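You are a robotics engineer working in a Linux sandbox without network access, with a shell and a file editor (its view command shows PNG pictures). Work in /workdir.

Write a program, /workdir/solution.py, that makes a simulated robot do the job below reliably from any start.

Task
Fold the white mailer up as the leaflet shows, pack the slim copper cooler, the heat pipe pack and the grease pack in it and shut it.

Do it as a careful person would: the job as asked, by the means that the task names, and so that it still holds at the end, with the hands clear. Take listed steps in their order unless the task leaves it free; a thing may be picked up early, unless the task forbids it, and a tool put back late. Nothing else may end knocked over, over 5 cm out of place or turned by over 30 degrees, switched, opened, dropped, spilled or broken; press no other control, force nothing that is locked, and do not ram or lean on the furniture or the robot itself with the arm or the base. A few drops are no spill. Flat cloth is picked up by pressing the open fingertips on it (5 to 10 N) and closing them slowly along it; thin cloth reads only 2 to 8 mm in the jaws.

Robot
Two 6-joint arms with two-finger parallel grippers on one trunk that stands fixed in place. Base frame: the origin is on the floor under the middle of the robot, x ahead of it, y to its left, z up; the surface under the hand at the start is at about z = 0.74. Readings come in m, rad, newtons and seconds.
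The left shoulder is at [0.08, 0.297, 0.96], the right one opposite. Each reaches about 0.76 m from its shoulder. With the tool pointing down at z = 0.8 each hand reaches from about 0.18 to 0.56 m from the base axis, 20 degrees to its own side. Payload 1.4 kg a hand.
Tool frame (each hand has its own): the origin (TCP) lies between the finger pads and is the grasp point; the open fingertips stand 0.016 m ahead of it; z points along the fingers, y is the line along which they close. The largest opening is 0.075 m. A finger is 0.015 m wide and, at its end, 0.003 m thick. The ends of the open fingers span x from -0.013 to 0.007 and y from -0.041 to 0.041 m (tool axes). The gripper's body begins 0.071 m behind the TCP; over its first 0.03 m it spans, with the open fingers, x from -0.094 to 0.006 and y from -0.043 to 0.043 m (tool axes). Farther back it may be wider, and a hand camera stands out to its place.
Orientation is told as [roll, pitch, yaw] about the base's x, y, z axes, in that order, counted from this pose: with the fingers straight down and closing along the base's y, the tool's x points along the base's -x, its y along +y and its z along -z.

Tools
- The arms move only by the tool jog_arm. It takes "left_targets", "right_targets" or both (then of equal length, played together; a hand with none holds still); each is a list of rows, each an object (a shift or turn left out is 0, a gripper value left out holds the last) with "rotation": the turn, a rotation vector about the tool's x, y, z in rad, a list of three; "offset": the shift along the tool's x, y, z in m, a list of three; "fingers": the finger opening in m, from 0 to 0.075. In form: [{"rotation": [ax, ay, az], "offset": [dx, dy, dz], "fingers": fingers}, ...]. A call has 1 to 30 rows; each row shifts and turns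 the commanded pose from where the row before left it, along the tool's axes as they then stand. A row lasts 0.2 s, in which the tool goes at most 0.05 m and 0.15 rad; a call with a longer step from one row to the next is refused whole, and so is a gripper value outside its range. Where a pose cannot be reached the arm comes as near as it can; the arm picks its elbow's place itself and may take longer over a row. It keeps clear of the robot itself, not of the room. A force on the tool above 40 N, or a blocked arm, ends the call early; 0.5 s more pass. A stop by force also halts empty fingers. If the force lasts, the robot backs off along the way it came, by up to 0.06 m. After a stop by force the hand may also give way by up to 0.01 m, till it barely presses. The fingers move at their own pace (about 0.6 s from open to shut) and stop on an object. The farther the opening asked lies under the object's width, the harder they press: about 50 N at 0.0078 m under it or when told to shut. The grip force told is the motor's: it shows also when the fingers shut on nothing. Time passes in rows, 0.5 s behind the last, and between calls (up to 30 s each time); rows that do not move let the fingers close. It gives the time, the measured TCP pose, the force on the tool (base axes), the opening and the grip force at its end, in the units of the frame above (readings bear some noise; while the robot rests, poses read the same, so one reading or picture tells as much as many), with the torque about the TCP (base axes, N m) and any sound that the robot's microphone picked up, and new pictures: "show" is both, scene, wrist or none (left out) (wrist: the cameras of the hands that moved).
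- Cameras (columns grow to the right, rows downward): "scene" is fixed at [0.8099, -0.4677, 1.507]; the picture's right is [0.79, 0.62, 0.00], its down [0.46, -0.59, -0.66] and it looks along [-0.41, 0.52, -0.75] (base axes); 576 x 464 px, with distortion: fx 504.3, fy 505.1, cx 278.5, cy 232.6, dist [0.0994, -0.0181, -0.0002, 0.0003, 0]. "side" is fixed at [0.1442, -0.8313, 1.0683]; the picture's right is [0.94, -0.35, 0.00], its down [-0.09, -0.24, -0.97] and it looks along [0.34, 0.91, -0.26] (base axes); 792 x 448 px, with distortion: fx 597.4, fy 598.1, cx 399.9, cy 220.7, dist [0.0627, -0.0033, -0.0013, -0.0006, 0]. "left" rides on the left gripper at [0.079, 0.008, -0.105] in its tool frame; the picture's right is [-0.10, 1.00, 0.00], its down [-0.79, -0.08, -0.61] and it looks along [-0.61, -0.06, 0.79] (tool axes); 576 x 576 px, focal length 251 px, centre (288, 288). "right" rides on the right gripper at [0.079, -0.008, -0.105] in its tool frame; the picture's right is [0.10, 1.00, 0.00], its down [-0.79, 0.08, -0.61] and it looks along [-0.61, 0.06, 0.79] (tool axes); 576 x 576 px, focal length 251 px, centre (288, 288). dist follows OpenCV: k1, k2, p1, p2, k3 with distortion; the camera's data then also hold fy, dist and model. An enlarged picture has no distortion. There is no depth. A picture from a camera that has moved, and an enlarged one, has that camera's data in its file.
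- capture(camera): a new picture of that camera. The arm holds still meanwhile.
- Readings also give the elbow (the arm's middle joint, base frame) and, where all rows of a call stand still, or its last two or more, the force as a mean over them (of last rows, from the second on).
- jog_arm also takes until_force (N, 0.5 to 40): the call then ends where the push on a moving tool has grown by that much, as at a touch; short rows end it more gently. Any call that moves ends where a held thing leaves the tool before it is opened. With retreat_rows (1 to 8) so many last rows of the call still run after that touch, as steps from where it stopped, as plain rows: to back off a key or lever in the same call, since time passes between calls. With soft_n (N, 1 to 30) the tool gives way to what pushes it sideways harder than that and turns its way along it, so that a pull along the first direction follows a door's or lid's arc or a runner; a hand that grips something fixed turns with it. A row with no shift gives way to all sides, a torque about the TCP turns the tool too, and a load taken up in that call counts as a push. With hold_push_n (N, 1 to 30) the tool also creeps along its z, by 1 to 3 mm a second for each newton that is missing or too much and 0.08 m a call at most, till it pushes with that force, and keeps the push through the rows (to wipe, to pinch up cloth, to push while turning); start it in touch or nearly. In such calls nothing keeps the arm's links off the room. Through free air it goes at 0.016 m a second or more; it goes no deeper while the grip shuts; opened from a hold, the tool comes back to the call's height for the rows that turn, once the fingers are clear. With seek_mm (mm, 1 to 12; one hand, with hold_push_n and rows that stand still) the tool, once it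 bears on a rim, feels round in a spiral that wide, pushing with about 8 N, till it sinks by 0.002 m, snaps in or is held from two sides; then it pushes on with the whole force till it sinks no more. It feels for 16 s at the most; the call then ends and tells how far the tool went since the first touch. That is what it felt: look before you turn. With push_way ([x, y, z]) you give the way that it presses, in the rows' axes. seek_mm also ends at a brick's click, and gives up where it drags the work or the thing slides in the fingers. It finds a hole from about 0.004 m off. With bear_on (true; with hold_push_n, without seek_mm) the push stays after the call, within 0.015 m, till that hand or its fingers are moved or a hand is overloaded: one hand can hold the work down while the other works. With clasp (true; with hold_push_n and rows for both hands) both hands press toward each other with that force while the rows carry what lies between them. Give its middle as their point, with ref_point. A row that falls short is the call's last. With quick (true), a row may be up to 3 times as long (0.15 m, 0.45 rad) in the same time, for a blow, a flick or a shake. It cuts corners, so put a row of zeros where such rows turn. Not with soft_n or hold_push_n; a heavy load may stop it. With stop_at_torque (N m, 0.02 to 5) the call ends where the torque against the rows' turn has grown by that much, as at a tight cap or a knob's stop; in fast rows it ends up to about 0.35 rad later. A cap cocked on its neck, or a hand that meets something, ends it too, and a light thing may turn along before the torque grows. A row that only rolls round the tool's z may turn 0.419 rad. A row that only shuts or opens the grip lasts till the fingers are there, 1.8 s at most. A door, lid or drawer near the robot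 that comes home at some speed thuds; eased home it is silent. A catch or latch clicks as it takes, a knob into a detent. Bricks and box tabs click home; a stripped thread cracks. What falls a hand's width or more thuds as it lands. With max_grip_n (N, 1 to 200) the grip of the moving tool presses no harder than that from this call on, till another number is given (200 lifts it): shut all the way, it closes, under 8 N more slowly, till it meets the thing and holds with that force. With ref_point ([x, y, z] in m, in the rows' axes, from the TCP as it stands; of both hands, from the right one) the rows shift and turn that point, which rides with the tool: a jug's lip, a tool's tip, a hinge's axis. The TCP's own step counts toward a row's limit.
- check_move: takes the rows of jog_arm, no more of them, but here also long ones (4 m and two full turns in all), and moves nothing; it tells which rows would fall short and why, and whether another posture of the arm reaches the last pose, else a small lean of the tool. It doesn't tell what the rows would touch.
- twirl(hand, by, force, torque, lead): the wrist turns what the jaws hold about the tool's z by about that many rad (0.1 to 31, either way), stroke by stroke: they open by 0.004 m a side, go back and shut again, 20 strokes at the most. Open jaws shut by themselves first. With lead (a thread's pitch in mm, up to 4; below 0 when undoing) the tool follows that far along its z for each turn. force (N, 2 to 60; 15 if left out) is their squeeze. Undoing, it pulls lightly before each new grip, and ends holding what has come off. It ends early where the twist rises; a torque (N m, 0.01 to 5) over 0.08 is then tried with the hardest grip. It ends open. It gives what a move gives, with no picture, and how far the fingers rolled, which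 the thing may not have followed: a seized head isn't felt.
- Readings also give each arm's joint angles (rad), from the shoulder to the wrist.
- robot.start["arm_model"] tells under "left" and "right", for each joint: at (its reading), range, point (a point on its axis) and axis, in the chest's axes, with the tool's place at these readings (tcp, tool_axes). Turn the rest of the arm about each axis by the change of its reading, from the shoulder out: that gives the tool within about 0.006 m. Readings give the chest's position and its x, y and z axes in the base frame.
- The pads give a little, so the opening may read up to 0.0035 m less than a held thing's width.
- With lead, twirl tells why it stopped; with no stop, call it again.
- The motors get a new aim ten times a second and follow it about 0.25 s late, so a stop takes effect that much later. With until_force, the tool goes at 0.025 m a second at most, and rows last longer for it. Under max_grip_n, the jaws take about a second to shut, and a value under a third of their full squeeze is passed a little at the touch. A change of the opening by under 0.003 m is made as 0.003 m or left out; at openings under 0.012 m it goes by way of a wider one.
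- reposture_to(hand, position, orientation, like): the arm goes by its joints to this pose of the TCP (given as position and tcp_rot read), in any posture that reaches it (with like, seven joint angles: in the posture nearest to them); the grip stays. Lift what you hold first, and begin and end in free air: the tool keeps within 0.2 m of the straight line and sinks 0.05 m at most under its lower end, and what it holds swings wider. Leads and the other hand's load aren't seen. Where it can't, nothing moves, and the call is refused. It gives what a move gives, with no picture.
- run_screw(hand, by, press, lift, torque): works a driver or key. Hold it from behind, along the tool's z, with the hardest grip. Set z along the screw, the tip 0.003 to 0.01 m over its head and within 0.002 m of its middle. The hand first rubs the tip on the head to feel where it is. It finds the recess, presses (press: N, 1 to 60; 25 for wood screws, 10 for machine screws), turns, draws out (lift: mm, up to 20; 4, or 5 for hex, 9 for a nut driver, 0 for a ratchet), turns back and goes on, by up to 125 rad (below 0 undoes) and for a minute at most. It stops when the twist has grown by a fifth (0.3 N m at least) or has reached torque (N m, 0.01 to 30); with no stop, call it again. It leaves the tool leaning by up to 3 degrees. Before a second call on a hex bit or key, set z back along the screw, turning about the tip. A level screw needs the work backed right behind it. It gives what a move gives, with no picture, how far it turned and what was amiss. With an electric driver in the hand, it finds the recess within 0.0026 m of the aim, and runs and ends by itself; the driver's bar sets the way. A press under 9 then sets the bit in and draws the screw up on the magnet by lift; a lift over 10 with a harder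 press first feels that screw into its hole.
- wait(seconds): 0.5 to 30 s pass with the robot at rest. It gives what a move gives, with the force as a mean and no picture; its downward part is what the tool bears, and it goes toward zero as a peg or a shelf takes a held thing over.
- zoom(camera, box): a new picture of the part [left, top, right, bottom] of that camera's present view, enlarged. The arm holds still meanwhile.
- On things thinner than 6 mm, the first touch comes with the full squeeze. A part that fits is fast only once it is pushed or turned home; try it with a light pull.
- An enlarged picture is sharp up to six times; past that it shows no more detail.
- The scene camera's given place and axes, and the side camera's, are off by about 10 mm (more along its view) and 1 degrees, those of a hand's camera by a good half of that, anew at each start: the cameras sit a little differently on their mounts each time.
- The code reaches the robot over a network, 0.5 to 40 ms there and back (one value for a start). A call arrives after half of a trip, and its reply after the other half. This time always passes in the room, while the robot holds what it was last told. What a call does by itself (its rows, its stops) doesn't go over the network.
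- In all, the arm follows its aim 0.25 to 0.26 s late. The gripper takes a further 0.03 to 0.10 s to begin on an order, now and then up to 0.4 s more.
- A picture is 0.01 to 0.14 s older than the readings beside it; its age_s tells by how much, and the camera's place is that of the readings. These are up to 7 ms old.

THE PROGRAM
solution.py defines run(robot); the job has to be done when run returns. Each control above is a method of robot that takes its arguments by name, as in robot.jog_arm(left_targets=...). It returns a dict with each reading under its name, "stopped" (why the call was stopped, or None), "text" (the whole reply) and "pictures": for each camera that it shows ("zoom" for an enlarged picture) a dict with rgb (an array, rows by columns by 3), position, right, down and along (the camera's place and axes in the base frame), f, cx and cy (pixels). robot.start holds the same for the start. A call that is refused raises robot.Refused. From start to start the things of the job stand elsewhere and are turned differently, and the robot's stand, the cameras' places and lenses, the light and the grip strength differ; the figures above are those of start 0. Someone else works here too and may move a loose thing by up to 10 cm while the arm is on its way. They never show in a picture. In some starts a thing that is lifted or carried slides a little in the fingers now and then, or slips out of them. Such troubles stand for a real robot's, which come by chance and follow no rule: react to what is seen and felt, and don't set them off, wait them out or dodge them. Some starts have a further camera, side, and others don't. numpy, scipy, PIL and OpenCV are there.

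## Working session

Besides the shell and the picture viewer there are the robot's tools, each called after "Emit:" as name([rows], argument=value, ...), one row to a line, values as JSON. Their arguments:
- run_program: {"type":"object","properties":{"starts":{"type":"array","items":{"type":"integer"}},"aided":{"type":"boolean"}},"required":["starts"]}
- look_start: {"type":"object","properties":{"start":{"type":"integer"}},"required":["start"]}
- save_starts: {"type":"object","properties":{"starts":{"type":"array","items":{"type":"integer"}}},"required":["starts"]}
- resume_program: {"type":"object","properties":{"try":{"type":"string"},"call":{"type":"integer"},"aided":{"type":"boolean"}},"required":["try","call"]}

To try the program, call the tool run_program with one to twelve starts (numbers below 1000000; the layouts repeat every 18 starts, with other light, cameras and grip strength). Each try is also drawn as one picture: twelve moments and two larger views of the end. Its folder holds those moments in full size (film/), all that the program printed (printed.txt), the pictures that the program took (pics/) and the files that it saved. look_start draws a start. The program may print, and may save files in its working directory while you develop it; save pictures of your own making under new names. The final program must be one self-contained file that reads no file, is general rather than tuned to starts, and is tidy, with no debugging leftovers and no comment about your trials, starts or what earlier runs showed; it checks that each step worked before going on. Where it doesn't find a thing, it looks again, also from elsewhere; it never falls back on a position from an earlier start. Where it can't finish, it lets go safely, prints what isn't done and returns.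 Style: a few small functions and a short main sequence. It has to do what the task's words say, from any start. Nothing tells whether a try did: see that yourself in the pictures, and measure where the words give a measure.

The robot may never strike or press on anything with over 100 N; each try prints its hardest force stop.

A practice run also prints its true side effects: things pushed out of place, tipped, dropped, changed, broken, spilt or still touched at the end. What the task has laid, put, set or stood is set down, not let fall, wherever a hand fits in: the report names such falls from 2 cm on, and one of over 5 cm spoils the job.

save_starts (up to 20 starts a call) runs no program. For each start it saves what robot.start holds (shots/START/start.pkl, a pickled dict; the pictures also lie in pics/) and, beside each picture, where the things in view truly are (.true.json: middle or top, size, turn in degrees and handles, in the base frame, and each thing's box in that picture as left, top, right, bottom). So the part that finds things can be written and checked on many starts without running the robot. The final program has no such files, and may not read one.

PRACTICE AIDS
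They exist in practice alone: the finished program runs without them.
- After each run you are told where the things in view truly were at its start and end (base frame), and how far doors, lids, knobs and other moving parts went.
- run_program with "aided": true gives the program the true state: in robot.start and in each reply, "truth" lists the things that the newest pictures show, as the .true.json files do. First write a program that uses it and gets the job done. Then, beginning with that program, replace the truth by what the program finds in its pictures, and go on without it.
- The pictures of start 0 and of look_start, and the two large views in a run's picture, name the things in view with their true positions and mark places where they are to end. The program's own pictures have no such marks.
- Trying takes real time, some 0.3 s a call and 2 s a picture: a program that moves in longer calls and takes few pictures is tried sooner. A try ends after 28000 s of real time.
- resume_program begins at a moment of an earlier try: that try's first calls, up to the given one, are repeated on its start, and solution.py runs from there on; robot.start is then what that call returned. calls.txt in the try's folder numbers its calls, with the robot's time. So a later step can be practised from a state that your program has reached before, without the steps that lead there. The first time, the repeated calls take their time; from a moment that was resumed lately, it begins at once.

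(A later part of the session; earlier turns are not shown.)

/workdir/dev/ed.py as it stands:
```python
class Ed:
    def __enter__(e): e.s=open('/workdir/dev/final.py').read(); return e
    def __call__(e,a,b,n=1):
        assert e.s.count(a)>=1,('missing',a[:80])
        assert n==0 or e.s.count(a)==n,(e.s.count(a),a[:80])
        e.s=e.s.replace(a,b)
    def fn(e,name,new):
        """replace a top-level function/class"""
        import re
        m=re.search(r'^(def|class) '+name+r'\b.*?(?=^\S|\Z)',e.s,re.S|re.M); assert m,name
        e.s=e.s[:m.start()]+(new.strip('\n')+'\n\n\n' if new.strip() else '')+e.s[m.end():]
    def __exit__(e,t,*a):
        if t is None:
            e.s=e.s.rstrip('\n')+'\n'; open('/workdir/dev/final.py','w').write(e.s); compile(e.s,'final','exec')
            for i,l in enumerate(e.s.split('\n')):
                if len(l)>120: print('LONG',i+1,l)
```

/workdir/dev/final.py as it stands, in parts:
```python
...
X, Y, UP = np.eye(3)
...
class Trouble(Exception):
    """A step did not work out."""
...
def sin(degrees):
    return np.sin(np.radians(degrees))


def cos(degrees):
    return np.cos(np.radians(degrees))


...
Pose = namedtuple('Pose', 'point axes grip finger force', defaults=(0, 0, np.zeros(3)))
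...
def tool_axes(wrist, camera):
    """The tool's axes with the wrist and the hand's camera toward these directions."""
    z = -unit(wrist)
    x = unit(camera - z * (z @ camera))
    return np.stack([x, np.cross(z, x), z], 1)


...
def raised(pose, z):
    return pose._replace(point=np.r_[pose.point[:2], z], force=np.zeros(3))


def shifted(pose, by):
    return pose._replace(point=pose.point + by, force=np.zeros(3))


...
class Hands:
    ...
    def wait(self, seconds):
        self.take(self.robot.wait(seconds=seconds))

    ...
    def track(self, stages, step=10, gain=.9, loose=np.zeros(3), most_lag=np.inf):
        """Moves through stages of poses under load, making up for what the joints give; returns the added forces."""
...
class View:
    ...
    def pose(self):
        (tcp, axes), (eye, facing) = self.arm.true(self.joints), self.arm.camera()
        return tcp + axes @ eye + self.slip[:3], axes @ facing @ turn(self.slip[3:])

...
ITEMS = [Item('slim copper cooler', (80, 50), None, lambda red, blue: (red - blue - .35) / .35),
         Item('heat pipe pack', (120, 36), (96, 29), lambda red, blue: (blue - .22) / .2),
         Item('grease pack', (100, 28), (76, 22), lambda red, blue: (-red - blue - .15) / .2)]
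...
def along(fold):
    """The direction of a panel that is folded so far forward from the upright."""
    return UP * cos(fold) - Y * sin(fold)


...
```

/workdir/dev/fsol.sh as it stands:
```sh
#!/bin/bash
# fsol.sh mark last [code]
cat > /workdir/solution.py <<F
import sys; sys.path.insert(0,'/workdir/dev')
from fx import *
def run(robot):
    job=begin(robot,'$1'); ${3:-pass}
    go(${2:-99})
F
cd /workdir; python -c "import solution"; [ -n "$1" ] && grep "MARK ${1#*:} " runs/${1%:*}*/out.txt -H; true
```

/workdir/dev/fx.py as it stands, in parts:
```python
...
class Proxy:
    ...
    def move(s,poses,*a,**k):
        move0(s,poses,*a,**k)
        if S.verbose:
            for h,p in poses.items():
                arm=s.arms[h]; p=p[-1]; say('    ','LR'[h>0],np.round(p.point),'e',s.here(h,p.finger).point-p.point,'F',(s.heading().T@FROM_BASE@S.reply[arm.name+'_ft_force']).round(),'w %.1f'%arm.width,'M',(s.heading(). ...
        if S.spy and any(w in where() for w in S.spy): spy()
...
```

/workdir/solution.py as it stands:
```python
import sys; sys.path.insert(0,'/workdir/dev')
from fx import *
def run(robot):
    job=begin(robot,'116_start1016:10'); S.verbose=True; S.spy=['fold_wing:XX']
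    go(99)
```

```bash
cd /workdir; cut -c1-200 runs/122_start1016/out.txt | grep -v "hold_rim\|leave_rim\|lies_still" | head -150
```

```text
     R [140.  52. 180.] e [ 1.2 -2.1 -3.6] F [ 0.  1. -3.] w 36.0 M [180. -80.  30.] rot [-0.5 -0.2 -0. ] action:1543>
     R [125.  55. 137.] e [ 0.8 -1.5  0.6] F [2. 1. 5.] w 36.0 M [-120.   50.   80.] rot [-0.3 -0.  -0.1] action:1544>
     R [125.  55. 137.] e [ 0.5 -1.3 -0. ] F [0. 2. 6.] w 2.1 M [-100.  200.  150.] rot [-0.3  0.  -0.4] pinch:1351>
     R [ 45.  33. 136.] e [ 4.6 -9.5  0.7] F [ 8. -7.  1.] w 2.1 M [  50. -170.  140.] rot [-2.  -0.3  0.8] action:1546>
     R [ 42.  38. 136.] e [ 6.1 -9.6  1.9] F [10. -9. -1.] w 2.1 M [ 60. 260. 560.] rot [-2.2 -0.9  2.5] action:1547>
     R [ 41.  41. 136.] e [  6.9 -10.    1.3] F [ 10. -12.   1.] w 2.2 M [ 20. 120. 600.] rot [-2.8 -1.1  5.4] action:1547>
     R [ 41.  41. 136.] e [ 7.1 -9.7  1.9] F [ 8. -9.  1.] w 2.2 M [-170.  -10.  610.] rot [-2.8 -1.1  5.3] action:1547>
     R [ 78.  12. 134.] e [ 2.6 -4.5  2.1] F [-5.  4.  3.] w 2.1 M [-100.  250. -190.] rot [-0.8 -0.2 -0.6] action:1549>
     R [ 77.  -8. 180.] e [ 1.1 -1.2 -0.2] F [ 2.  1. -4.] w 30.1 M [ 50.  80. 130.] rot [0.2 0.5 0.2] action:1550>
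 n01 t=779 inspect at [ -2.6 363.3  -3.5] err [-1.6 -8.7  0.5] Fl=-14/-13 i+=98/90 t+=81/90 w+=90/88 c=103
--- MARK 11 call 801 t 779 F 20 cpu 3 (fold the right wing)
     L [-140.   55.  180.] e [ 2.  -1.4 -6. ] F [-1. -2. -4.] w 36.0 M [130.  60.  80.] rot [-0.8  0.4 -0.3] action:1543>
     L [-125.   56.  137.] e [-1.5  3.2  3.1] F [-2.  3.  5.] w 36.0 M [-110. -510.   30.] rot [0.3 0.2 1.1] action:1544>
     L [-125.   56.  137.] e [-0.7  4.   4.1] F [-2.  1.  7.] w 2.1 M [ -40. -580.  -80.] rot [ 0.4 -0.3  1.4] pinch:1351>
     L [-45.  33. 136.] e [ 4.2 -1.2  3.8] F [-6. -9.  0.] w 1.9 M [  50.  260. -220.] rot [ 0.3 -0.2 -1.6] action:1546>
     L [-42.  38. 136.] e [ 4.4 -1.1  3. ] F [-7. -9.  0.] w 1.9 M [ 150.  290. -160.] rot [-0.1 -0.2 -1.1] action:1547>
     L [-41.  41. 136.] e [ 2.  -3.7  3.7] F [-7. -8. -0.] w 2.1 M [ 140. -270. -610.] rot [-0.9  0.1 -2.7] action:1547>
     L [-41.  41. 136.] e [ 2.2 -2.7  3.7] F [-5. -8.  3.] w 2.1 M [-120. -400. -540.] rot [-0.7  0.1 -2.5] action:1547>
     L [-78.  12. 134.] e [-0.3 -2.8  4.7] F [5. 4. 6.] w 1.9 M [-40. -10. 240.] rot [-0.5 -0.3  0.4] action:1549>
     L [-77.  -8. 180.] e [ 3.8  0.5 -1.8] F [-0.  2. -3.] w 30.0 M [  50. -130. -130.] rot [ 0.  -0.6 -0.2] action:1550>
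 n02 t=832 inspect at [ -2.8 364.5  -4. ] err [-1.8 -8.5  0. ] i+=86/90 t+=94/90 w-=94/93 c=113
--- MARK 12 call 847 t 832 F 20 cpu 7 (fold the left wing)
     L [-45.  60. 216.] e [ 3.5  0.1 -2.7] F [-1.  0.  3.] w 43.9 M [ -60. -100.  -60.] rot [-0.6 -0.3  0. ] action:1576>
     L [-45.  60. 216.] e [ 4.   0.1 -2.9] F [-2.  2.  5.] w 2.1 M [ -20.   30. -290.] rot [-0.6 -0.1  0.1] pinch:1351>
     L [-45. 151. 123.] e [0.5 2.4 5.7] F [-1. -0.  6.] w 2.1 M [-300.   60. -120.] rot [ 0.1 -0.1 -0.1] bend:1569>
     L [-45. 125. 185.] e [ 3.6  3.9 -5. ] F [ 0.  1. -0.] w 2.1 M [210. 130. -50.] rot [-0.2 -0.4 -0.4] bend:1569>
     L [-165.   65.  225.] e [ 1.5 -0.9 -4.8] F [-0.  8.  1.] w 44.5 M [ 90.  50. 110.] rot [-0.9  0.2  0.1] action:1581>
 n03 t=881 inspect at [ -1.9 364.   -4. ] err [ -0.9 -10.    0. ] Fl=57/57 L=-40/-38 c=122
--- MARK 13 call 885 t 881 F 19 cpu 12 (fold the flap)
   find slim c v1 s=0.86 [-400.   427.5   88.5] err [-2.  -8.5 -0.5]
     L [-400.  428.    5.] e [ 0.5 -2.5 -0.7] F [ 1. -8.  2.] w 75.0 M [-140.    0.   30.] rot [-0.2 -0.1  0.1] lift:1059>
     L [-400.  428.    5.] e [ 0.7 -3.5 -2.5] F [ 0. -3.  5.] w 49.8 M [-10. 140.  70.] rot [-0.5 -0.1 -0. ] lift:1060>
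   STOP stopped in row 5 (left hand): the held thing left the tool; the commanded pose is now the measured one <pack:1174 attempt:1115 lay_in:1159 pick:1080 lift:1062> [0.7, -0.4, -0.5] [0.3, 0.1, 0.5
     L [-400.  428.   80.] e [ 0.5 -2.4 -2.5] F [-2.  6. -2.] w 0.0 M [-120.   10.  120.] rot [-0.5 -0.1 -0. ] lift:1062>
     L [-400.  428.   80.] e [-0.2 -1.8 -1.9] F [ 2. -1. -3.] w 75.0 M [-110.   30.  100.] rot [-0.4 -0.  -0.1] lift:1065>
     L [-400.  426.  105.] e [0.1 4.1 0.9] F [ 0. -0. -5.] w 75.0 M [100.  50.  90.] rot [ 0.5  0.1 -0.1] rise:816>
   find slim c v8 s=0.90 [-396.   431.5   87. ] err [-1.  -9.5 -1. ]
   find slim c v1 s=0.85 [-399.   432.    88.5] err [-4.  -9.   0.5]
     L [-399.  432.    5.] e [ 0.7 -2.1 -2.4] F [ 4. -8.  2.] w 75.0 M [-50. -70.  60.] rot [-0.3 -0.1 -0.1] lift:1059>
     L [-399.  432.    5.] e [ 0.6 -2.3 -2.5] F [0. 2. 4.] w 49.9 M [-170. -150.   40.] rot [-0.3  0.  -0.4] lift:1060>
     L [-399.  432.   80.] e [ 1.6 -6.  -8.8] F [ 1. -0. -7.] w 50.1 M [150.  10. 100.] rot [-1.1 -0.1 -0.6] lift:1062>
     L [  0 -18 110] e [-1.5 -7.2 -6. ] F [-6. -7. -2.] w 50.1 M [  80. -200.  -90.] rot [-0.6  0.9 -0.8] lay_in:1165>
     L [  0.  -3. 100.] e [-4.2 -4.5 -6.6] F [-4. -7. -2.] w 50.1 M [-30. 130. 110.] rot [-0.6  1.1 -0.3] set_down:1088>
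     L [ 0. -3. 36.] e [ 0.5  0.9 -0.5] F [1. 1. 2.] w 50.1 M [-60. 150.  60.] rot [ 0.3  0.2 -0.3] set_down:1088>
     L [ 0. -3. 22.] e [0.8 0.8 1.6] F [1. 1. 2.] w 50.1 M [-80. 130.  90.] rot [ 0.5  0.1 -0.4] set_down:1088>
     L [ 0. -3.  4.] e [-1.5 -1.7  0.8] F [-1. -1.  4.] w 49.9 M [-100.   90.    0.] rot [ 0.1  0.4 -0.4] set_down:1092>
     L [  0.  -3. 110.] e [-0.5  1.2 -2.6] F [ 0. -1. -4.] w 60.0 M [100. -10.  40.] rot [ 0.3  0.3 -0.3] set_down:1094>
     L [-220  -22  125] e [-0.5  0.8  1.1] F [1. 8. 0.] w 0.0 M [ 40. 120.  70.] rot [-0.   0.2  0.2] lay_in:1167>
 n06 t=956 inspect at [ -3.3 359.7  -3.2] err [-1.3 -9.3 -0.2]  c=121
   tint area 5188
--- MARK 14 call 976 t 956 F 10 cpu 16 (pack the slim copper cooler)
   find heat p v1 s=0.59 [366.5 659.5  68.5] err [-0.5  3.5  0.5]
     R [366. 660.   5.] e [-0.3  2.7  4.1] F [ -1. -17.   2.] w 59.7 M [120. -80. -70.] rot [ 0.6 -0.  -0.1] lift:1059>
     R [366. 660.   5.] e [1.8 0.1 1.5] F [-0.  4.  3.] w 35.5 M [-170.   30.  -80.] rot [-0.3 -0.3 -0.1] lift:1060>
     R [366. 660.  80.] e [  0.8  -5.2 -19.2] F [-0. -2. -4.] w 35.5 M [160. -30. -50.] rot [-0.7 -0.2 -0. ] lift:1062>
     R [  0 -18 110] e [ 3.8 -2.  -2.5] F [ 7. -7. -1.] w 35.2 M [-60.  20.  80.] rot [-0.3 -0.5  0.1] lay_in:1165>
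     R [  0.  -8. 100.] e [ 2.9 -3.8 -3.2] F [ 5. -8. -1.] w 35.2 M [ -20. -150.  -90.] rot [-0.4 -0.6  0.5] set_down:1088>
     R [ 0. -8. 52.] e [-0.8  0.   1.1] F [-1. -0.  3.] w 35.2 M [ -60. -120.  -30.] rot [0.1 0.1 0.6] set_down:1088>
     R [ 0. -8. 38.] e [-0.7  0.7 -1.1] F [-2. -0.  2.] w 35.2 M [ -70. -110.  -70.] rot [0.3 0.1 0.5] set_down:1088>
     R [ 0. -8. 20.] e [-2.7  0.9  8.1] F [ 1. -1. 10.] w 35.2 M [-180. -260.  -10.] rot [0.5 0.9 0.6] set_down:1092>
     R [  0.  -8. 110.] e [ 1.8 -0.7 -2.6] F [-0. -2. -5.] w 46.2 M [ 110.   30. -120.] rot [-0.4 -0.1  0.6] set_down:1094>
     R [220 -22 125] e [ 0.1 -0.5 -1.7] F [-2.  6. -1.] w 0.0 M [100. -90. -90.] rot [-0.3 -0.  -0.1] lay_in:1167>
 n08 t=1000 inspect at [ -3.6 359.5  -3.4] err [-1.6 -9.5 -0.4]  c=120
   tint area 1837
--- MARK 15 call 1023 t 1000 F 17 cpu 19 (pack the heat pipe pack)
   find grease v1 s=0.77 [-271.5  585.5  141.5] err [-3.5 -8.5  0.5]
     L [-272.  586.    5.] e [1.9 2.6 1.8] F [ -3. -15.   1.] w 52.0 M [ 130. -110.   30.] rot [ 0.6 -0.1  0.1] lift:1059>
     L [-272.  586.    5.] e [-1.1  2.8  0.1] F [ -2. -14.   0.] w 27.3 M [-100.  -70.   30.] rot [0.4 0.1 0.4] lift:1060>
     L [-272.  586.   80.] e [-1.  -1.2 -7.2] F [-0. -4. -4.] w 27.1 M [190. -60.  80.] rot [-0.3  0.1  0.4] lift:1062>
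     L [  0 -18 110] e [ 1.5 -2.8 -0.8] F [-6. -6. -2.] w 27.1 M [  80. -170.  -90.] rot [ 0.1  0.2 -0.4] lay_in:1165>
     L [  0. -11. 100.] e [-2.6 -1.3 -1.9] F [-4. -8.  0.] w 27.1 M [-120.   90.   40.] rot [-0.   0.5 -0.2] set_down:1088>
     L [  0. -11.  68.] e [1.2 0.  1. ] F [-0.  0.  4.] w 27.1 M [-60. 140.  40.] rot [ 0.5 -0.1 -0.5] set_down:1088>
     L [  0. -11.  54.] e [1.  0.5 1.5] F [0. 1. 4.] w 27.1 M [-140.   80.   20.] rot [ 0.6  0.  -0.5] set_down:1088>
     L [  0. -11.  36.] e [-0.4 -0.9  2.7] F [0. 0. 5.] w 27.1 M [-100.   60.  -20.] rot [ 0.3  0.2 -0.4] set_down:1092>
     L [  0. -11. 110.] e [ 0.5  0.5 -2.7] F [-0. -0. -4.] w 38.2 M [  90. -100.    0.] rot [ 0.5  0.1 -0.5] set_down:1094>
     L [-220  -22  125] e [-1.2  0.9  0.1] F [1. 7. 0.] w 0.0 M [110.  70. 100.] rot [-0.2 -0.1  0.2] lay_in:1167>
 n10 t=1045 inspect at [ -3.5 359.3  -3.4] err [-1.5 -9.7 -0.4]  c=117
   tint area 1028
--- MARK 16 call 1070 t 1045 F 16 cpu 22 (pack the grease pack)
     R [-20. 135. 200.] e [-1.9 -0.4  0.4] F [ 8. -8. -3.] w 6.9 M [-180.  -20.  -10.] rot [0.4 0.3 0.1] tuck_in:1611>
     R [-20. 105. 198.] e [-1.5  1.7  2.1] F [-7.  9.  2.] w 9.7 M [-120.  -50.  140.] rot [ 0.3  0.2 -0.2] tuck_in:1614>
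     R [-20.  88. 199.] e [-1.6  1.2 -0.7] F [-7.  9.  3.] w 12.6 M [-150.  -60.  130.] rot [ 0.5  0.3 -0.2] tuck_in:1614>
     R [-20.  72. 197.] e [-1.3  3.7  2. ] F [-6.  8.  3.] w 17.5 M [-110.  -60.  130.] rot [ 0.7  0.5 -0.5] tuck_in:1614>
     R [-20.  51. 194.] e [-1.1  1.5  0.7] F [-6.  7.  4.] w 27.4 M [-140.  -90.  100.] rot [ 0.4  0.2 -0.1] tuck_in:1614>
     R [-20.  31. 188.] e [-1.  -1.3 -0.7] F [-6.  7.  4.] w 38.2 M [-150.  -50.  110.] rot [-0.   0.2  0.1] tuck_in:1614>
     R [-20.  14. 178.] e [-1.2 -2.4 -0.6] F [-6.  7.  5.] w 43.2 M [-180.  -80.  110.] rot [-0.5  0.4  0.3] tuck_in:1614>
     R [-20.   3. 170.] e [-0.4 -1.9 -0.8] F [-6.  6.  4.] w 43.2 M [-210.  -90.  150.] rot [-0.8  0.4  0.4] tuck_in:1614>
     R [-20.  -7. 161.] e [ 0.1 -2.6 -1.1] F [-6.  4.  4.] w 40.2 M [-190.  -90.  150.] rot [-0.7  0.3  0.2] tuck_in:1614>
     R [-20. -15. 151.] e [-0.2 -3.3  0.5] F [-6.  4.  4.] w 37.2 M [-210. -110.  120.] rot [-0.8  0.5  0.3] tuck_in:1614>
     R [-20. -20. 145.] e [ 1.2 -2.5 -1.9] F [-3.  1.  5.] w 37.4 M [-220.  -80.  140.] rot [-0.7  0.4 -0. ] tuck_in:1614>
     R [-20. -24. 138.] e [ 1.5 -1.1 -1. ] F [ 0. -0.  6.] w 37.2 M [-160. -120.  120.] rot [-0.7  0.6 -0.2] tuck_in:1614>
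     R [-20. -27. 131.] e [ 1.5 -4.1 -3.6] F [ 1. -2.  6.] w 37.4 M [-190.  -50.  110.] rot [-1.   0.4  0.1] tuck_in:1614>
     R [-20. -30. 125.] e [ 1.8 -2.1 -2.9] F [ 0. -1.  8.] w 37.4 M [-200.  -80.  120.] rot [-1.   0.6  0. ] tuck_in:1614>
     R [-20. -32. 119.] e [ 1.9 -1.5 -3.5] F [-0. -0.  7.] w 36.7 M [-160.  -90.  130.] rot [-0.6  0.  -0.3] tuck_in:1614>
     R [-20. -34. 114.] e [ 1.8  1.7 -0.9] F [ 0. -2.  7.] w 35.4 M [-100. -110.  130.] rot [ 0.3  0.4 -0.6] tuck_in:1614>
     R [-20. -37. 107.] e [ 1.9  3.3 -0. ] F [-0. -1.  7.] w 38.1 M [ -10. -180.   10.] rot [ 0.4  0.4 -0.7] tuck_in:1614>
     R [-20. -40. 100.] e [1.3 1.2 1.3] F [ 1. -2.  8.] w 38.4 M [  20. -210.   70.] rot [ 0.2  0.2 -0.3] tuck_in:1614>
     R [-20. -41.  93.] e [0.9 0.3 0.7] F [ 1. -1.  8.] w 39.4 M [ -40. -130.   90.] rot [ 0.3  0.1 -0.3] tuck_in:1614>
     R [-20. -44.  86.] e [1.4 2.3 1.3] F [ 1. -3.  7.] w 43.0 M [60.  0. 30.] rot [ 0.9  0.2 -0.7] tuck_in:1614>
     R [-20. -45.  79.] e [1.5 0.1 1.2] F [ 1. -2.  8.] w 43.9 M [  20. -180.   10.] rot [ 0.7 -0.1 -0.6] tuck_in:1614>
     R [-20. -47.  72.] e [ 2.5 -1.   1.7] F [ 0. -1.  9.] w 49.0 M [  80. -170.  -40.] rot [ 0.4 -0.3 -0.6] tuck_in:1614>
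     R [-20. -17.  96.] e [ 5.  -1.4 -7.2] F [-6.  6. -1.] w 61.2 M [310.  40.  10.] rot [ 0.  -0.4 -0.1] tuck_in:1616>
     R [-20. -18.  92.] e [ 8.1 -1.5 -8.5] F [ 6. -4.  2.] w 70.3 M [270.  10. -20.] rot [ 0.1 -1.4 -0.4] tuck_in:1616>
     R [-20. -20.  84.] e [ 7.5 -0.3 -2.7] F [ 7. -4.  2.] w 70.3 M [300.  10. -30.] rot [ 0.5 -1.4 -0.7] tuck_in:1616>
     R [-20. -21.  70.] e [ 8.8 -0.1 -3.9] F [ 1. -1. 18.] w 70.1 M [ 480. -220.  -10.] rot [-0.  -1.4 -0.9] action:1626>
     R [-20. -21. 222.] e [ 3.5  3.8 -0.6] F [ 0. -0. -4.] w 70.2 M [ 90. 100. -80.] rot [ 0.9 -1.  -0.2] action:1628>
 n11 t=1114 inspect at [ -3.6 359.3  -3. ] err [-1.6 -9.7 -0. ] L=92/84 c=176
--- MARK 17 call 1150 t 1114 F 22 cpu 28 (shut the lid)
DONE
```

```bash
cd /workdir/dev; cat > /tmp/e.py <<'E'
from ed import *
with Ed() as e:
    e("""68 * along(lid) + 43 * out
    return Pose(point, tool_axes(along(lid) * cos(19) + out * sin(19), out), grip)""","""66 * along(lid) + 49 * out
    return Pose(point, tool_axes(along(lid) * cos(22) + out * sin(22), out), grip)""")
    e("""for now in (158, 162, 162)])
        job.wait(4)""","""for now in (158, 162, 162)])
        job.wait(12)""")
E
python - < /tmp/e.py; grep -n "158, 162" final.py; ./fsol.sh 116_start1016:10 12 "S.verbose=True; S.spy=['action:1547']"
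```

```text
1547:        job.track([{side: [on_wing(side, now)]} for now in (158, 162, 162)])
runs/116_start1016/out.txt:--- MARK 10 call 755 t 729 F 24 cpu 68 (fold the left side)
```

Emit:
resume_program(try="116_start1016", call=755, aided=true)

```text
start 1016: the program ran to its end; ended at 851 s after 98 calls; force stops 0; side effects: none; picture: runs/123_start1016/film.png
truly, at the start (base frame, m): white mailer middle [0.442, -0.104, 0.741], turned -73.0 degrees; slim copper cooler middle [0.593, 0.163, 0.748], turned 162.0 degrees; white mailer inside top [0.446, -0.103, 0.743], turned -73.0 degrees; heat pipe pack middle [0.656, -0.367, 0.748], turned -22.0 degrees; grease pack middle [0.594, 0.268, 0.748], turned -129.0 degrees; white mailer front wall middle [0.356, -0.131, 0.741], turned to 0.0 degrees (shut 90.0, open 0.0); white mailer left front ear middle [0.322, -0.021, 0.741], turned to -0.0 degrees (shut 90.0, open 0.0); white mailer right front ear middle [0.391, -0.24, 0.741], turned to -0.0 degrees (shut 90.0, open 0.0); white mailer left outer wall middle [0.404, 0.018, 0.741], turned to -0.0 degrees (shut 90.0, open 0.0); white mailer right outer wall middle [0.48, -0.225, 0.741], turned to -0.0 degrees (shut 90.0, open 0.0); white mailer left wall top middle [0.392, 0.054, 0.741], turned to 0.0 degrees (shut 90.0, open 0.0); white mailer right wall top middle [0.491, -0.261, 0.741], turned to 0.0 degrees (shut 90.0, open 0.0); white mailer back wall middle [0.528, -0.077, 0.741], turned to -0.0 degrees (shut 90.0, open 0.0); white mailer left inner wall middle [0.381, 0.089, 0.741], turned to 0.0 degrees (shut 90.0, open 0.0); white mailer left back ear middle [0.492, 0.033, 0.741], turned to 0.0 degrees (shut 90.0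, open 0.0); white mailer right inner wall middle [0.502, -0.296, 0.741], turned to 0.0 degrees (shut 90.0, open 0.0)
truly, at the end (base frame, m): white mailer middle [0.373, 0.0, 0.741], turned -91.0 degrees; slim copper cooler middle [0.436, 0.398, 0.748], turned 179.0 degrees; white mailer inside top [0.377, 0.0, 0.743], turned -91.0 degrees; heat pipe pack middle [0.656, -0.367, 0.748], turned -22.0 degrees; grease pack middle [0.594, 0.268, 0.748], turned -129.0 degrees; white mailer left lid wing middle [0.406, 0.08, 0.864], turned to 93.4 degrees (shut 90.0, open 0.0); white mailer right lid wing middle [0.402, -0.081, 0.864], turned to 93.7 degrees (shut 90.0, open 0.0); white mailer tuck flap middle [0.435, -0.001, 0.949], turned to -12.9 degrees (shut 90.0, open 0.0); white mailer left wall top middle [0.375, 0.091, 0.809], turned to 93.3 degrees (shut 90.0, open 0.0); white mailer right wall top middle [0.371, -0.09, 0.809], turned to 93.3 degrees (shut 90.0, open 0.0); white mailer lid middle [0.429, -0.001, 0.864], turned to 0.9 degrees (shut 90.0, open 0.0); white mailer left front ear middle [0.344, 0.091, 0.774], turned to 89.5 degrees (shut 90.0, open 0.0); white mailer left outer wall middle [0.375, 0.094, 0.776], turned to 89.6 degrees (shut 90.0, open 0.0); white mailer left inner wall middle [0.375, 0.087, 0.776], turned to 86.1 degrees (shut 90.0, open 0.0); white mailer right outer wall middle [0.37, -0.093, 0.776], turned to 89.6 degrees (shut 90.0, open 0.0); white mailer right inner wall middle [0.371, -0.086, 0.776], turned to 86.1 degrees (shut 90.0, open 0.0)
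truly, parts that move: white mailer front wall turns from 90 (shut) to 0 (open) degrees: 0 at the start, 0 to 90.6 on the way, 90.5 at the end; white mailer left front ear turns from 90 (shut) to 0 (open) degrees: -0 at the start, -0 to 90 on the way, 89.5 at the end; white mailer right front ear turns from 90 (shut) to 0 (open) degrees: -0 at the start, -0 to 89.5 on the way, 89.5 at the end; white mailer left outer wall turns from 90 (shut) to 0 (open) degrees: -0 at the start, -0 to 90.4 on the way, 89.6 at the end; white mailer right outer wall turns from 90 (shut) to 0 (open) degrees: -0 at the start, -0 to 90.4 on the way, 89.6 at the end; white mailer left wall top turns from 90 (shut) to 0 (open) degrees: 0 at the start, 0 to 94.2 on the way, 93.3 at the end; white mailer right wall top turns from 90 (shut) to 0 (open) degrees: 0 at the start, 0 to 94.3 on the way, 93.3 at the end; white mailer back wall turns from 90 (shut) to 0 (open) degrees: -0 at the start, -0 to 90.2 on the way, 89.6 at the end
```

```bash
cd /workdir; cut -c1-200 runs/123_start1016/out.txt | grep -v "hold_rim\|leave_rim\|lies_still" | head -50
```

```text
     R [148.  52. 177.] e [-0.  -2.  -5.2] F [ 0.  2. -3.] w 36.0 M [120. -60. -70.] rot [-0.5 -0.1  0.3] action:1543>
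     R [131.  55. 135.] e [ 0.  -1.3  0.4] F [1. 1. 2.] w 36.0 M [-130.   70.   70.] rot [-0.2 -0.  -0.1] action:1544>
     R [131.  55. 135.] e [ 0.  -1.7  0.4] F [1. 1. 6.] w 2.2 M [-80. 250. 190.] rot [-0.4 -0.  -0.5] pinch:1351>
     R [ 40.  30. 134.] e [ 3.3 -3.7  1. ] F [10. -7. -1.] w 2.1 M [ 10. -50. 200.] rot [-0.7 -0.   0.6] action:1546>
     R [ 37.  36. 134.] e [ 4.3 -4.   1.9] F [ 8. -6. -0.] w 2.1 M [ 50.  20. 180.] rot [-1.1 -0.2  1.7] action:1547>
  >> e01 Fl=-26 L=3 fe-=90 w+=155 w-=-3 | [ -0. 374.  -2.] action:1547>
     R [ 35.  39. 134.] e [ 4.8 -4.6  1.5] F [  8. -10.  -0.] w 2.1 M [ 100. -250.  100.] rot [-1.7  0.   4.8] action:1547>
  >> e02  | [ -0. 374.  -2.] action:1547>
     R [ 35.  39. 134.] e [ 3.7 -3.9  1.8] F [  7. -10.   1.] w 2.1 M [ -70. -330.   90.] rot [-1.7  0.3  4.7] action:1547>
  >> e03  | [ -0. 374.  -2.] action:1547>
     R [ 78.   6. 132.] e [ 2.4 -1.7  1.7] F [-5.  4.  3.] w 2.1 M [ -20.  190. -210.] rot [-0.4 -0.2 -0.9] action:1549>
     R [ 76. -16. 177.] e [ 2.8 -0.4 -2.1] F [ 1.  0. -4.] w 30.1 M [-10.  90. 120.] rot [-0.2 -0.1 -0.1] action:1550>
 n04 t=788 inspect at [ -1.2 365.6  -2.6] err [-1.2 -9.4  0.4] Fl=-12/-10 i+=98/90 t+=81/90 w+=94/92 c=99
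--- MARK 11 call 804 t 788 F 20 cpu 4 (fold the right wing)
     L [-148.   51.  177.] e [ 1.7 -1.6 -4.2] F [ 1.  0. -4.] w 36.0 M [ 40. 110. 110.] rot [-0.6  0.3  0. ] action:1543>
     L [-131.   54.  135.] e [ 1.7 -0.8 -1.6] F [-2.  1.  4.] w 36.0 M [-90. -20. -90.] rot [-0.3 -0.  -0. ] action:1544>
     L [-131.   54.  135.] e [ 1.7 -0.8 -1.8] F [-2. -2.  6.] w 2.1 M [ -10. -160. -140.] rot [-0.3 -0.1  0.2] pinch:1351>
     L [-40.  30. 134.] e [-0.4 -2.5 -1.5] F [-8. -9. -1.] w 2.1 M [  80. -110. -210.] rot [-0.8  0.  -0.7] action:1546>
     L [-37.  36. 134.] e [-1.7 -3.3  0.2] F [-9. -8. -1.] w 2.1 M [ 150. -180. -500.] rot [-1.6  0.6 -2. ] action:1547>
  >> e05 B=90 Fl=-28 be-=90 i+=86 t+=94 w-=155 | [ -0. 375.  -3.] action:1547>
     L [-35.  39. 134.] e [-4.1 -8.1  1.6] F [ -9. -10.  -1.] w 2.2 M [ 140. -200. -670.] rot [-2.5  1.2 -3.2] action:1547>
  >> e06 L=1 | [ -1. 372.  -1.] action:1547>
     L [-35.  39. 134.] e [-3.8 -7.2  1. ] F [ -9. -10.   1.] w 2.2 M [-130. -240. -610.] rot [-2.3  1.1 -2.8] action:1547>
  >> e07  | [ -1. 371.  -1.] action:1547>
     L [-78.   6. 132.] e [-2.8 -3.5 -0.4] F [3. 3. 2.] w 2.1 M [-110.  -60.  150.] rot [-1.2  0.2  0.8] action:1549>
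     L [-76. -16. 177.] e [ 2.6 -0.4 -2.1] F [-1.  0. -4.] w 30.1 M [  10. -130. -150.] rot [-0.6 -0.2 -0.1] action:1550>
 n08 t=851 inspect at [ -1.4 363.2  -1.1] err [-1.4 -9.8 -0.1] Fl=-13/-11 w-=93/93 c=103
--- MARK 12 call 853 t 851 F 18 cpu 8 (fold the left wing)
DONE
```

```bash
cd /workdir/dev; cat > /tmp/e.py <<'E'
from ed import *
with Ed() as e:
    e("""for now in (158, 162, 162)])
        job.wait(12)""","""for now in (156, 159)])
        job.wait(16)""")
    e("np.linspace(162, 95, 7)","np.linspace(156, 95, 7)")
E
python - < /tmp/e.py; sed -n 1530,1560p final.py; ./fsol.sh "" 99 "S.verbose=False"
```

```text
def on_wing(side, fold, grip=0, lid=4):
    out = side * X * cos(fold) + along(lid + 90) * sin(fold)
    point = LID_HINGE + side * 82 * X + 66 * along(lid) + 49 * out
    return Pose(point, tool_axes(along(lid) * cos(22) + out * sin(22), out), grip)


def fold_wing(job, side):
    """Folds a wing of the lid to a little past its right angle, so that it will clear the side wall."""
    def action():
        fold, rim = max(0, job.mailer[name]), on_rim(-side)
        start, free = on_wing(side, fold, 36, job.mailer['lid']), on_wing(side, 95, 30)
        hold_rim(job, -side, rim, [drawn_back(start, 110), drawn_back(start, 45)])
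        job.move({side: [drawn_back(start, 45)]}, settle=1)
        job.move({side: [start]}, 12)
        pinch(job, side, start)
        job.move({side: [on_wing(side, now) for now in np.linspace(fold, 150, 15)]}, 14)
        job.track([{side: [on_wing(side, now)]} for now in (156, 159)])
        job.wait(16)
        job.move({side: [on_wing(side, now) for now in np.linspace(156, 95, 7)]}, 20)
        job.move({side: [free, free, drawn_back(free, 50)]}, 25)
        job.mailer[name], job.mailer['lid'], job.mailer['flap'] = 93, 2, -6
        job.swing({side: [drawn_back(on_wing(side, 20, 30), 110)]})
        leave_rim(job, -side, rim)

    name = 'wing', side
    work_at(job, name, 70, action)


def on_flap(lid, flap, grip=0):
    """The left hand's jaws on the flap."""
```

```bash
cd /workdir/dev; cat > inj.py <<'E'
from fx import *
def inject():
    sd=F.set_down; n=[0]
    def set_down(job,hand,item,pose,height):
        n[0]+=1
        if n[0]==1:
            job.track([{hand:[raised(pose,z)]} for z in (100,30)],12); raise Trouble('injected, held in box')
        if n[0]==3: pose=shifted(pose,-14*UP)
        return sd(job,hand,item,pose,height)
    F.set_down=set_down
    lf=F.lift; m=[0]
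    def lift(job,hand,item,pose):
        if item is ITEMS[1] and not m[0]:
            m[0]=1; job.move({hand:[pose._replace(point=np.r_[job.items[item][:2],pose.point[2]])]},7); raise Trouble('injected, open at table')
        return lf(job,hand,item,pose)
    F.lift=lift
E
./fsol.sh 116_start1009:13 15 "S.verbose=True; import inj; inj.inject()"
```

```text
runs/116_start1009/out.txt:--- MARK 13 call 902 t 902 F 19 cpu 82 (fold the flap)
```

Emit:
resume_program(try="116_start1009", call=902, aided=true)

```text
start 1009: the program ran to its end; ended at 1115 s after 232 calls; force stops 0; side effects: none; picture: runs/124_start1009/film.png
truly, at the start (base frame, m): white mailer middle [0.445, 0.072, 0.741], turned -66.0 degrees; slim copper cooler middle [0.456, 0.494, 0.748], turned 56.0 degrees; white mailer inside top [0.449, 0.073, 0.743], turned -66.0 degrees; heat pipe pack middle [0.628, -0.268, 0.748], turned 1.0 degrees; grease pack middle [0.463, 0.38, 0.748], turned 34.0 degrees; white mailer left inner wall middle [0.363, 0.256, 0.741], turned to 0.0 degrees (shut 90.0, open 0.0); white mailer left wall top middle [0.378, 0.222, 0.741], turned to 0.0 degrees (shut 90.0, open 0.0); white mailer front wall middle [0.363, 0.035, 0.741], turned to 0.0 degrees (shut 90.0, open 0.0); white mailer left outer wall middle [0.393, 0.188, 0.741], turned to -0.0 degrees (shut 90.0, open 0.0); white mailer left front ear middle [0.317, 0.14, 0.741], turned to -0.0 degrees (shut 90.0, open 0.0); white mailer right front ear middle [0.411, -0.07, 0.741], turned to -0.0 degrees (shut 90.0, open 0.0); white mailer left back ear middle [0.48, 0.213, 0.741], turned to 0.0 degrees (shut 90.0, open 0.0); white mailer right outer wall middle [0.497,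 -0.045, 0.741], turned to -0.0 degrees (shut 90.0, open 0.0); white mailer right wall top middle [0.513, -0.079, 0.741], turned to 0.0 degrees (shut 90.0, open 0.0); white mailer left lid wing middle [0.565, 0.243, 0.741], turned to 0.0 degrees (shut 90.0, open 0.0); white mailer back wall middle [0.528, 0.109, 0.741], turned to -0.0 degrees (shut 90.0, open 0.0)
truly, at the end (base frame, m): white mailer middle [0.374, -0.004, 0.741], turned -91.0 degrees; slim copper cooler middle [0.371, 0.0, 0.751], turned -92.0 degrees; white mailer inside top [0.378, -0.004, 0.743], turned -91.0 degrees; heat pipe pack middle [0.366, -0.014, 0.767], turned 89.0 degrees; grease pack middle [0.463, 0.38, 0.748], turned 34.0 degrees; white mailer right lid wing middle [0.447, -0.087, 0.867], turned to 91.0 degrees (shut 90.0, open 0.0); white mailer left lid wing middle [0.449, 0.077, 0.867], turned to 90.4 degrees (shut 90.0, open 0.0); white mailer right wall top middle [0.372, -0.094, 0.809], turned to 93.3 degrees (shut 90.0, open 0.0); white mailer left wall top middle [0.375, 0.086, 0.809], turned to 93.0 degrees (shut 90.0, open 0.0); white mailer right front ear middle [0.341, -0.094, 0.774], turned to 89.5 degrees (shut 90.0, open 0.0); white mailer left front ear middle [0.344, 0.087, 0.774], turned to 89.5 degrees (shut 90.0, open 0.0); white mailer right outer wall middle [0.372, -0.098, 0.776], turned to 89.6 degrees (shut 90.0, open 0.0); white mailer right inner wall middle [0.373, -0.09, 0.776], turned to 86.1 degrees (shut 90.0, open 0.0); white mailer left outer wall middle [0.375, 0.089, 0.776], turned to 89.6 degrees (shut 90.0, open 0.0); white mailer left inner wall middle [0.375, 0.082, 0.776], turned to 86.3 degrees (shut 90.0, open 0.0); white mailer tuck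 flap middle [0.495, -0.006, 0.922], turned to 56.8 degrees (shut 90.0, open 0.0)
truly, parts that move: white mailer left inner wall turns from 90 (shut) to 0 (open) degrees: 0 at the start, 0 to 111 on the way, 86.3 at the end; white mailer left wall top turns from 90 (shut) to 0 (open) degrees: 0 at the start, -0.1 to 97.8 on the way, 93 at the end; white mailer front wall turns from 90 (shut) to 0 (open) degrees: 0 at the start, 0 to 158.4 on the way, 90 at the end; white mailer left outer wall turns from 90 (shut) to 0 (open) degrees: -0 at the start, -0.1 to 90.4 on the way, 89.6 at the end; white mailer left front ear turns from 90 (shut) to 0 (open) degrees: -0 at the start, -69.2 to 148 on the way, 89.5 at the end; white mailer right front ear turns from 90 (shut) to 0 (open) degrees: -0 at the start, -69.2 to 151.1 on the way, 89.5 at the end; white mailer left back ear turns from 90 (shut) to 0 (open) degrees: 0 at the start, 0 to 159 on the way, 89.5 at the end; white mailer right outer wall turns from 90 (shut) to 0 (open) degrees: -0 at the start, -0.1 to 90.4 on the way, 89.6 at the end
```

```bash
cd /workdir; cut -c1-220 runs/124_start1009/out.txt | head -90
```

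```text
     L [-495.  454.   30.] e [ 0.1 -0.4 -3.7] F [-3.  5.  0.] w 75.0 M [-150.   70.  -80.] rot [-0.7  0.1 -0.2] lies_still:1048>
   find slim c v1 s=0.86 [-500.   455.5  145.5] err [-6.  -0.5 -0.5]
     L [-500.  456.    5.] e [-1.6  1.8  1.4] F [ 0.  1. -1.] w 75.0 M [-120.    0.  -40.] rot [-0.1  0.5 -0.2] lift:1059>
     L [-500.  456.    5.] e [-2.2  1.7 -1. ] F [ 3. -5.  4.] w 49.8 M [-10.  20.  60.] rot [-0.1  0.5 -0.3] lift:1060>
     L [-500.  456.   80.] e [  2.2  -5.  -12.1] F [ 0. -0. -6.] w 49.9 M [130.  30.  80.] rot [-2.4 -0.5 -0.5] lift:1062>
     L [  0 -18 110] e [-3.5 -7.1 -5.7] F [-7. -7. -2.] w 49.9 M [  20. -140. -130.] rot [-1.4  1.  -0.4] lay_in:1165>
     L [  0.  -3. 100.] e [-7.  -7.2 -7. ] F [-5. -8. -1.] w 49.9 M [-20. 140. 110.] rot [-1.5  1.3 -0.5] lay_in:1166>
     L [ 0. -3. 30.] e [1.7 0.6 1.2] F [0. 0. 2.] w 49.9 M [-10. 180.  30.] rot [-0.1 -0.2 -0.6] lay_in:1166>
   TROUBLE ('injected, held in box',) <pack:1174 attempt:1115 lay_in:1166>
     L [-270.  340.  150.] e [-3.3 -2.3 -3.2] F [ 1.  7. -2.] w 49.9 M [ 80. 130.  80.] rot [-1.2  0.4 -0.2] break_off:1104>
     L [-495.  454.  100.] e [-1.5 -1.6 -2.8] F [1. 1. 2.] w 49.9 M [-100. -160. -120.] rot [-1.3 -0.2  0.1] set_down:1088>
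     L [-495.  454.   33.] e [ 0.2 -2.7 -3.8] F [-0.  2.  2.] w 49.9 M [-140.  -30.  -50.] rot [-1.1 -0.4  0.1] set_down:1088>
     L [-495.  454.   19.] e [1.  0.6 0.2] F [-1.  1.  2.] w 49.9 M [-140.   50.  -40.] rot [-0.5 -0.3 -0.1] set_down:1088>
     L [-495.  454.    1.] e [-1.2 -2.5  3.3] F [-0. -1.  5.] w 49.9 M [ -60. -130.  -70.] rot [-0.6 -0.1  0.3] set_down:1092>
     L [-495.  454.  110.] e [-3.4 -0.3 -2. ] F [-0.  1. -3.] w 60.0 M [120.  40. -50.] rot [-1.   0.6  0.3] set_down:1094>
     R [271. 338. 146.] e [ 0.6 -0.6 -2.2] F [ 0. -1.  2.] w 0.0 M [-110.  -90.  -50.] rot [-0.1  0.  -0.1] withdraw:833>
     L [-498.  453.  108.] e [-1.1 -0.9  0.5] F [  3. -10.  -0.] w 74.9 M [130. -70. -90.] rot [-0.9  0.   0.2] withdraw:833>
     R [300. 330. 190.] e [-0.5 -0.8  0.1] F [0. 7. 2.] w 0.0 M [-110.   30. -110.] rot [-0.   0.   0.1] withdraw:838>
     L [-359.  367.  187.] e [-3.4  1.2 -0.8] F [-2.  7.  1.] w 74.9 M [  50. -110. -120.] rot [-1.   0.1  0.2] withdraw:838>
 n02 t=968 inspect at [  2.  372.6  -1.1] err [-2.  -2.4 -0.1]  c=119
   tint area 0
   find slim c v8 s=0.94 [-488.   450.   145.5] err [-2.  -1.   0.5]
     L [-488.  450.   30.] e [ 1.5 -4.7 -8.7] F [-1.  7. -1.] w 74.9 M [-160.   10.  -10.] rot [-1.2 -0.3  0.1] lies_still:1048>
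   find slim c v1 s=0.85 [-495.   450.5  145.5] err [-9.  -0.5  0.5]
     L [-495.  450.    5.] e [ 2.4 -4.  -0.6] F [ 4. -8.  4.] w 74.9 M [-110.  -10.  -70.] rot [-0.8 -0.5 -0.3] lift:1059>
     L [-495.  450.    5.] e [ 0.1 -0.5 -0.8] F [ 2. -1.  2.] w 49.7 M [  0. -30.  90.] rot [-0.  -0.1 -0.4] lift:1060>
     L [-495.  450.   80.] e [ 2.9 -6.3 -9.1] F [ 1. -0. -6.] w 49.9 M [90. 50. 70.] rot [-2.1 -1.1 -0.7] lift:1062>
     L [  0 -18 110] e [-6.7 -5.4 -5.2] F [-6. -7. -2.] w 49.9 M [  40. -180. -110.] rot [-1.4  0.9 -0.4] lay_in:1165>
     L [  0.  -3. 100.] e [-7.3 -5.2 -7.1] F [-5. -8. -2.] w 49.9 M [ 10.  90. 120.] rot [-1.6  1.2 -0.4] set_down:1088>
     L [ 0. -3. 22.] e [ 1.1 -1.1  0.7] F [0. 1. 1.] w 49.9 M [-30. 170.   0.] rot [-0.4 -0.3 -0.8] set_down:1088>
     L [ 0. -3.  8.] e [ 0.7 -0.7  1.3] F [1. 0. 2.] w 49.9 M [-90.  60. -30.] rot [-0.  -0.4 -0.8] set_down:1088>
     L [  0.  -3. -10.] e [ 0.3 -0.9 14.2] F [-1. -0. 10.] w 49.9 M [-310.  110. -210.] rot [-0.1 -0.3 -0.6] set_down:1092>
     L [  0.  -3. 110.] e [-4.4  1.5 -3.3] F [ 0. -0. -3.] w 60.0 M [ 40. -70.  60.] rot [-0.6  0.6 -0.1] set_down:1094>
     L [-220  -22  125] e [-3.2 -3.6  2.6] F [ 2.  7. -1.] w 0.0 M [110. 130.  60.] rot [-0.8  0.2 -0.1] lay_in:1167>
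 n04 t=1025 inspect at [  1.  370.9  -0.9] err [-3.  -3.1  0.1]  c=112
   tint area 4810
--- MARK 14 call 1032 t 1025 F 12 cpu 8 (pack the slim copper cooler)
     R [264. 624.  30.] e [-0.6  0.7  0.5] F [ 0. -3.  2.] w 59.6 M [-120.  -70. -120.] rot [ 0.3  0.1 -0. ] lies_still:1048>
   find heat p v1 s=0.81 [264.  630.   91.5] err [-4.   2.   0.5]
     R [264. 630.   5.] e [ 1.6 -1.6  2.3] F [  2. -14.   3.] w 59.6 M [ -90.  -60. -140.] rot [ 0.1  0.2 -0.1] pick:1080>
   TROUBLE ('injected, open at table',) <pack:1174 attempt:1115 lay_in:1159 pick:1080>
     R [266. 628.   8.] e [1.4 1.6 1.6] F [-3. 11. -1.] w 74.6 M [-120.  -20. -160.] rot [ 0.3 -0.1 -0.2] withdraw:833>
     L [-272.  342.  146.] e [-0.7 -1.5 -3. ] F [ 2. -8. -2.] w 0.0 M [70. 70. 80.] rot [-1.2 -0.  -0.4] withdraw:833>
     R [283. 468. 132.] e [-0.5 -1.9 -0.8] F [-2.  9. -0.] w 74.6 M [ 140. -100. -160.] rot [-0.1 -0.1  0.2] withdraw:838>
     L [-300.  330.  190.] e [-1.9  1.4 -0.3] F [0. 8. 2.] w 0.0 M [-120.  -30.   60.] rot [-0.7 -0.  -0.4] withdraw:838>
 n06 t=1060 inspect at [  1.5 371.   -0.8] err [-2.5 -3.   0.2]  c=110
   tint area 0
   find heat p v8 s=0.58 [266.  626.   91.5] err [-2.  -2.   0.5]
     R [266. 626.  30.] e [-2.3 -4.1 -8.5] F [  1. -16.   1.] w 59.6 M [ 60.  70. -40.] rot [-0.4 -0.   0.1] lies_still:1048>
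   find heat p v1 s=0.77 [268.  631.5  91.5] err [0.  3.5 0.5]
     R [268. 632.   5.] e [-0.4  4.3  3.1] F [  0. -14.   2.] w 59.6 M [  80.   10. -120.] rot [ 0.8  0.3 -0.3] lift:1059>
     R [268. 632.   5.] e [0.4 7.2 4.4] F [-1.  6.  2.] w 35.5 M [-200.   90.   30.] rot [ 1.4  0.1 -0.4] lift:1060>
     R [268. 632.  80.] e [  0.9  -6.6 -13.3] F [ 1. -1. -4.] w 35.3 M [ 150.   80. -100.] rot [-1.3 -0.1 -0.4] lift:1062>
     R [  0 -18 110] e [ 0.6 -0.8 -3. ] F [ 7. -7. -1.] w 35.3 M [-90.  30. 130.] rot [ 0.2 -0.3  0.1] lay_in:1165>
     R [  0.  -8. 100.] e [ 2.2 -2.2 -4.3] F [ 4. -8. -1.] w 35.3 M [ -50. -160.  -70.] rot [-0.1 -0.8  0.1] set_down:1088>
     R [ 0. -8. 52.] e [-0.4 -0.1  0.6] F [ 0. -0.  3.] w 35.3 M [ -10. -130. -100.] rot [ 0.5 -0.2  0.1] set_down:1088>
     R [ 0. -8. 38.] e [0.6 1.6 0.8] F [-2. -1.  3.] w 35.3 M [ -80. -160. -110.] rot [ 0.5 -0.2 -0.1] set_down:1088>
     R [ 0. -8. 20.] e [0.1 0.9 6.2] F [ 0. -1.  7.] w 35.3 M [-120. -180.  -30.] rot [ 0.4  0.1 -0.2] set_down:1092>
     R [  0.  -8. 110.] e [ 2.1 -0.9 -2.8] F [-1. -1. -4.] w 46.3 M [  90.  -10. -100.] rot [-0.1 -0.4  0.1] set_down:1094>
     R [220 -22 125] e [ 0.8 -3.  -1. ] F [-1.  7.  0.] w 0.0 M [  70. -110. -150.] rot [-0.1 -0.2 -0.7] lay_in:1167>
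 n08 t=1115 inspect at [  1.2 371.   -0.9] err [-2.8 -3.   0.1]  c=111
   tint area 1649
--- MARK 15 call 1134 t 1115 F 16 cpu 15 (pack the heat pipe pack)
DONE
```

```bash
cd /workdir/dev; cat > /tmp/e.py <<'E'
from ed import *
with Ed() as e:
    e("for z in (height - 10, pose.point[2] + 28, pose.point[2] + 14)], 12)","for z in (height - 10, pose.point[2] + 30, pose.point[2] + 17)], 12)")
    e("job.move({hand: [shifted(pose, -4 * UP)]}, 5, until_force=14)","job.move({hand: [shifted(pose, -4 * UP)]}, 4)")
    e('"""Lowers the item from the height until it bears on the pose\'s floor and lets go; tells whether it was held."""','"""Lowers the item from the height onto the pose and lets go; tells whether it was still held."""')
E
python - < /tmp/e.py; ./fsol.sh "" 99; cat su.py
```

```text
import sys,glob,re
for d in sorted(sum([glob.glob(f'/workdir/runs/{p}*') for p in sys.argv[1:]],[])):
    L=open(d+'/out.txt').read().split('\n'); out=[]; T=0; seg=[]; cs=[]; sl=0; ar=[]
    usual={1:2,2:2,5:2}
    for l in L:
        l=re.sub(r'\s+',' ',l).replace('[ ','[').replace(' ]',']').replace('; the commanded pose is now the measured one','').strip()
        if 'slid' in l: sl+=1
        if 'tint area' in l: ar.append(l.split()[-1])
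        if re.search('TROUBLE|FAILED|DONE',l) or 'STOP' in l and 'left the tool' in l or 'SOUND' in l and 'click, click' not in l: out.append('  '+(l if len(l)<200 else l[:110]+'..'+l[-80:]))
        if ' inspect ' in l:
            seg.append(l); cs.append(int(l.split('c=')[-1])); last=l
            bad=[m for m in re.findall(r'(\S+)=(-?\d+)/(-?\d+)',l) if abs(int(m[1])-int(m[2]))>7 and m[0][0] not in 'it']
            if bad: out.append(f'  {l[:4]} off {bad}')
        if l.startswith('find'): seg.append(l)
        if 'MARK' in l:
            k=int(l.split()[2]); Fo=int(l.split(' F ')[1].split()[0]); ins=[x for x in seg if 'inspect' in x]; fi=[x for x in seg if 'find' in x]
            if k and (len(ins)>(2 if k in(1,2,5,9,10) else 1) or len(fi)>2): out+=['    '+x[:130] for x in seg]
            if Fo>27: out.append(f'  mark {k} F {Fo}')
            if k==0: out.append(f'  strokes {sl} finds {len(fi)} t {l.split(" t ")[1].split()[0]} '+[re.sub(r"\s+"," ",x) for x in L if 'survey' in x][-1][18:])
            seg=[]; T=l.split(' t ')[1].split()[0]
    A={}
    for l in L:
        if 'MARK 16' in l: break
        A.update({m[0]:m[1] for m in re.findall(r'(w[+-]|L|Fl)=(-?\d+)/',l)})
    print(d.split('/')[-1],'t',T if 'T' in dir() else '','cmin',min(cs or [0]),'tint',*ar,A); print('\n'.join(out+['    '+x[:130] for x in seg])); 
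    if cs: print('  last',last[:110])
```

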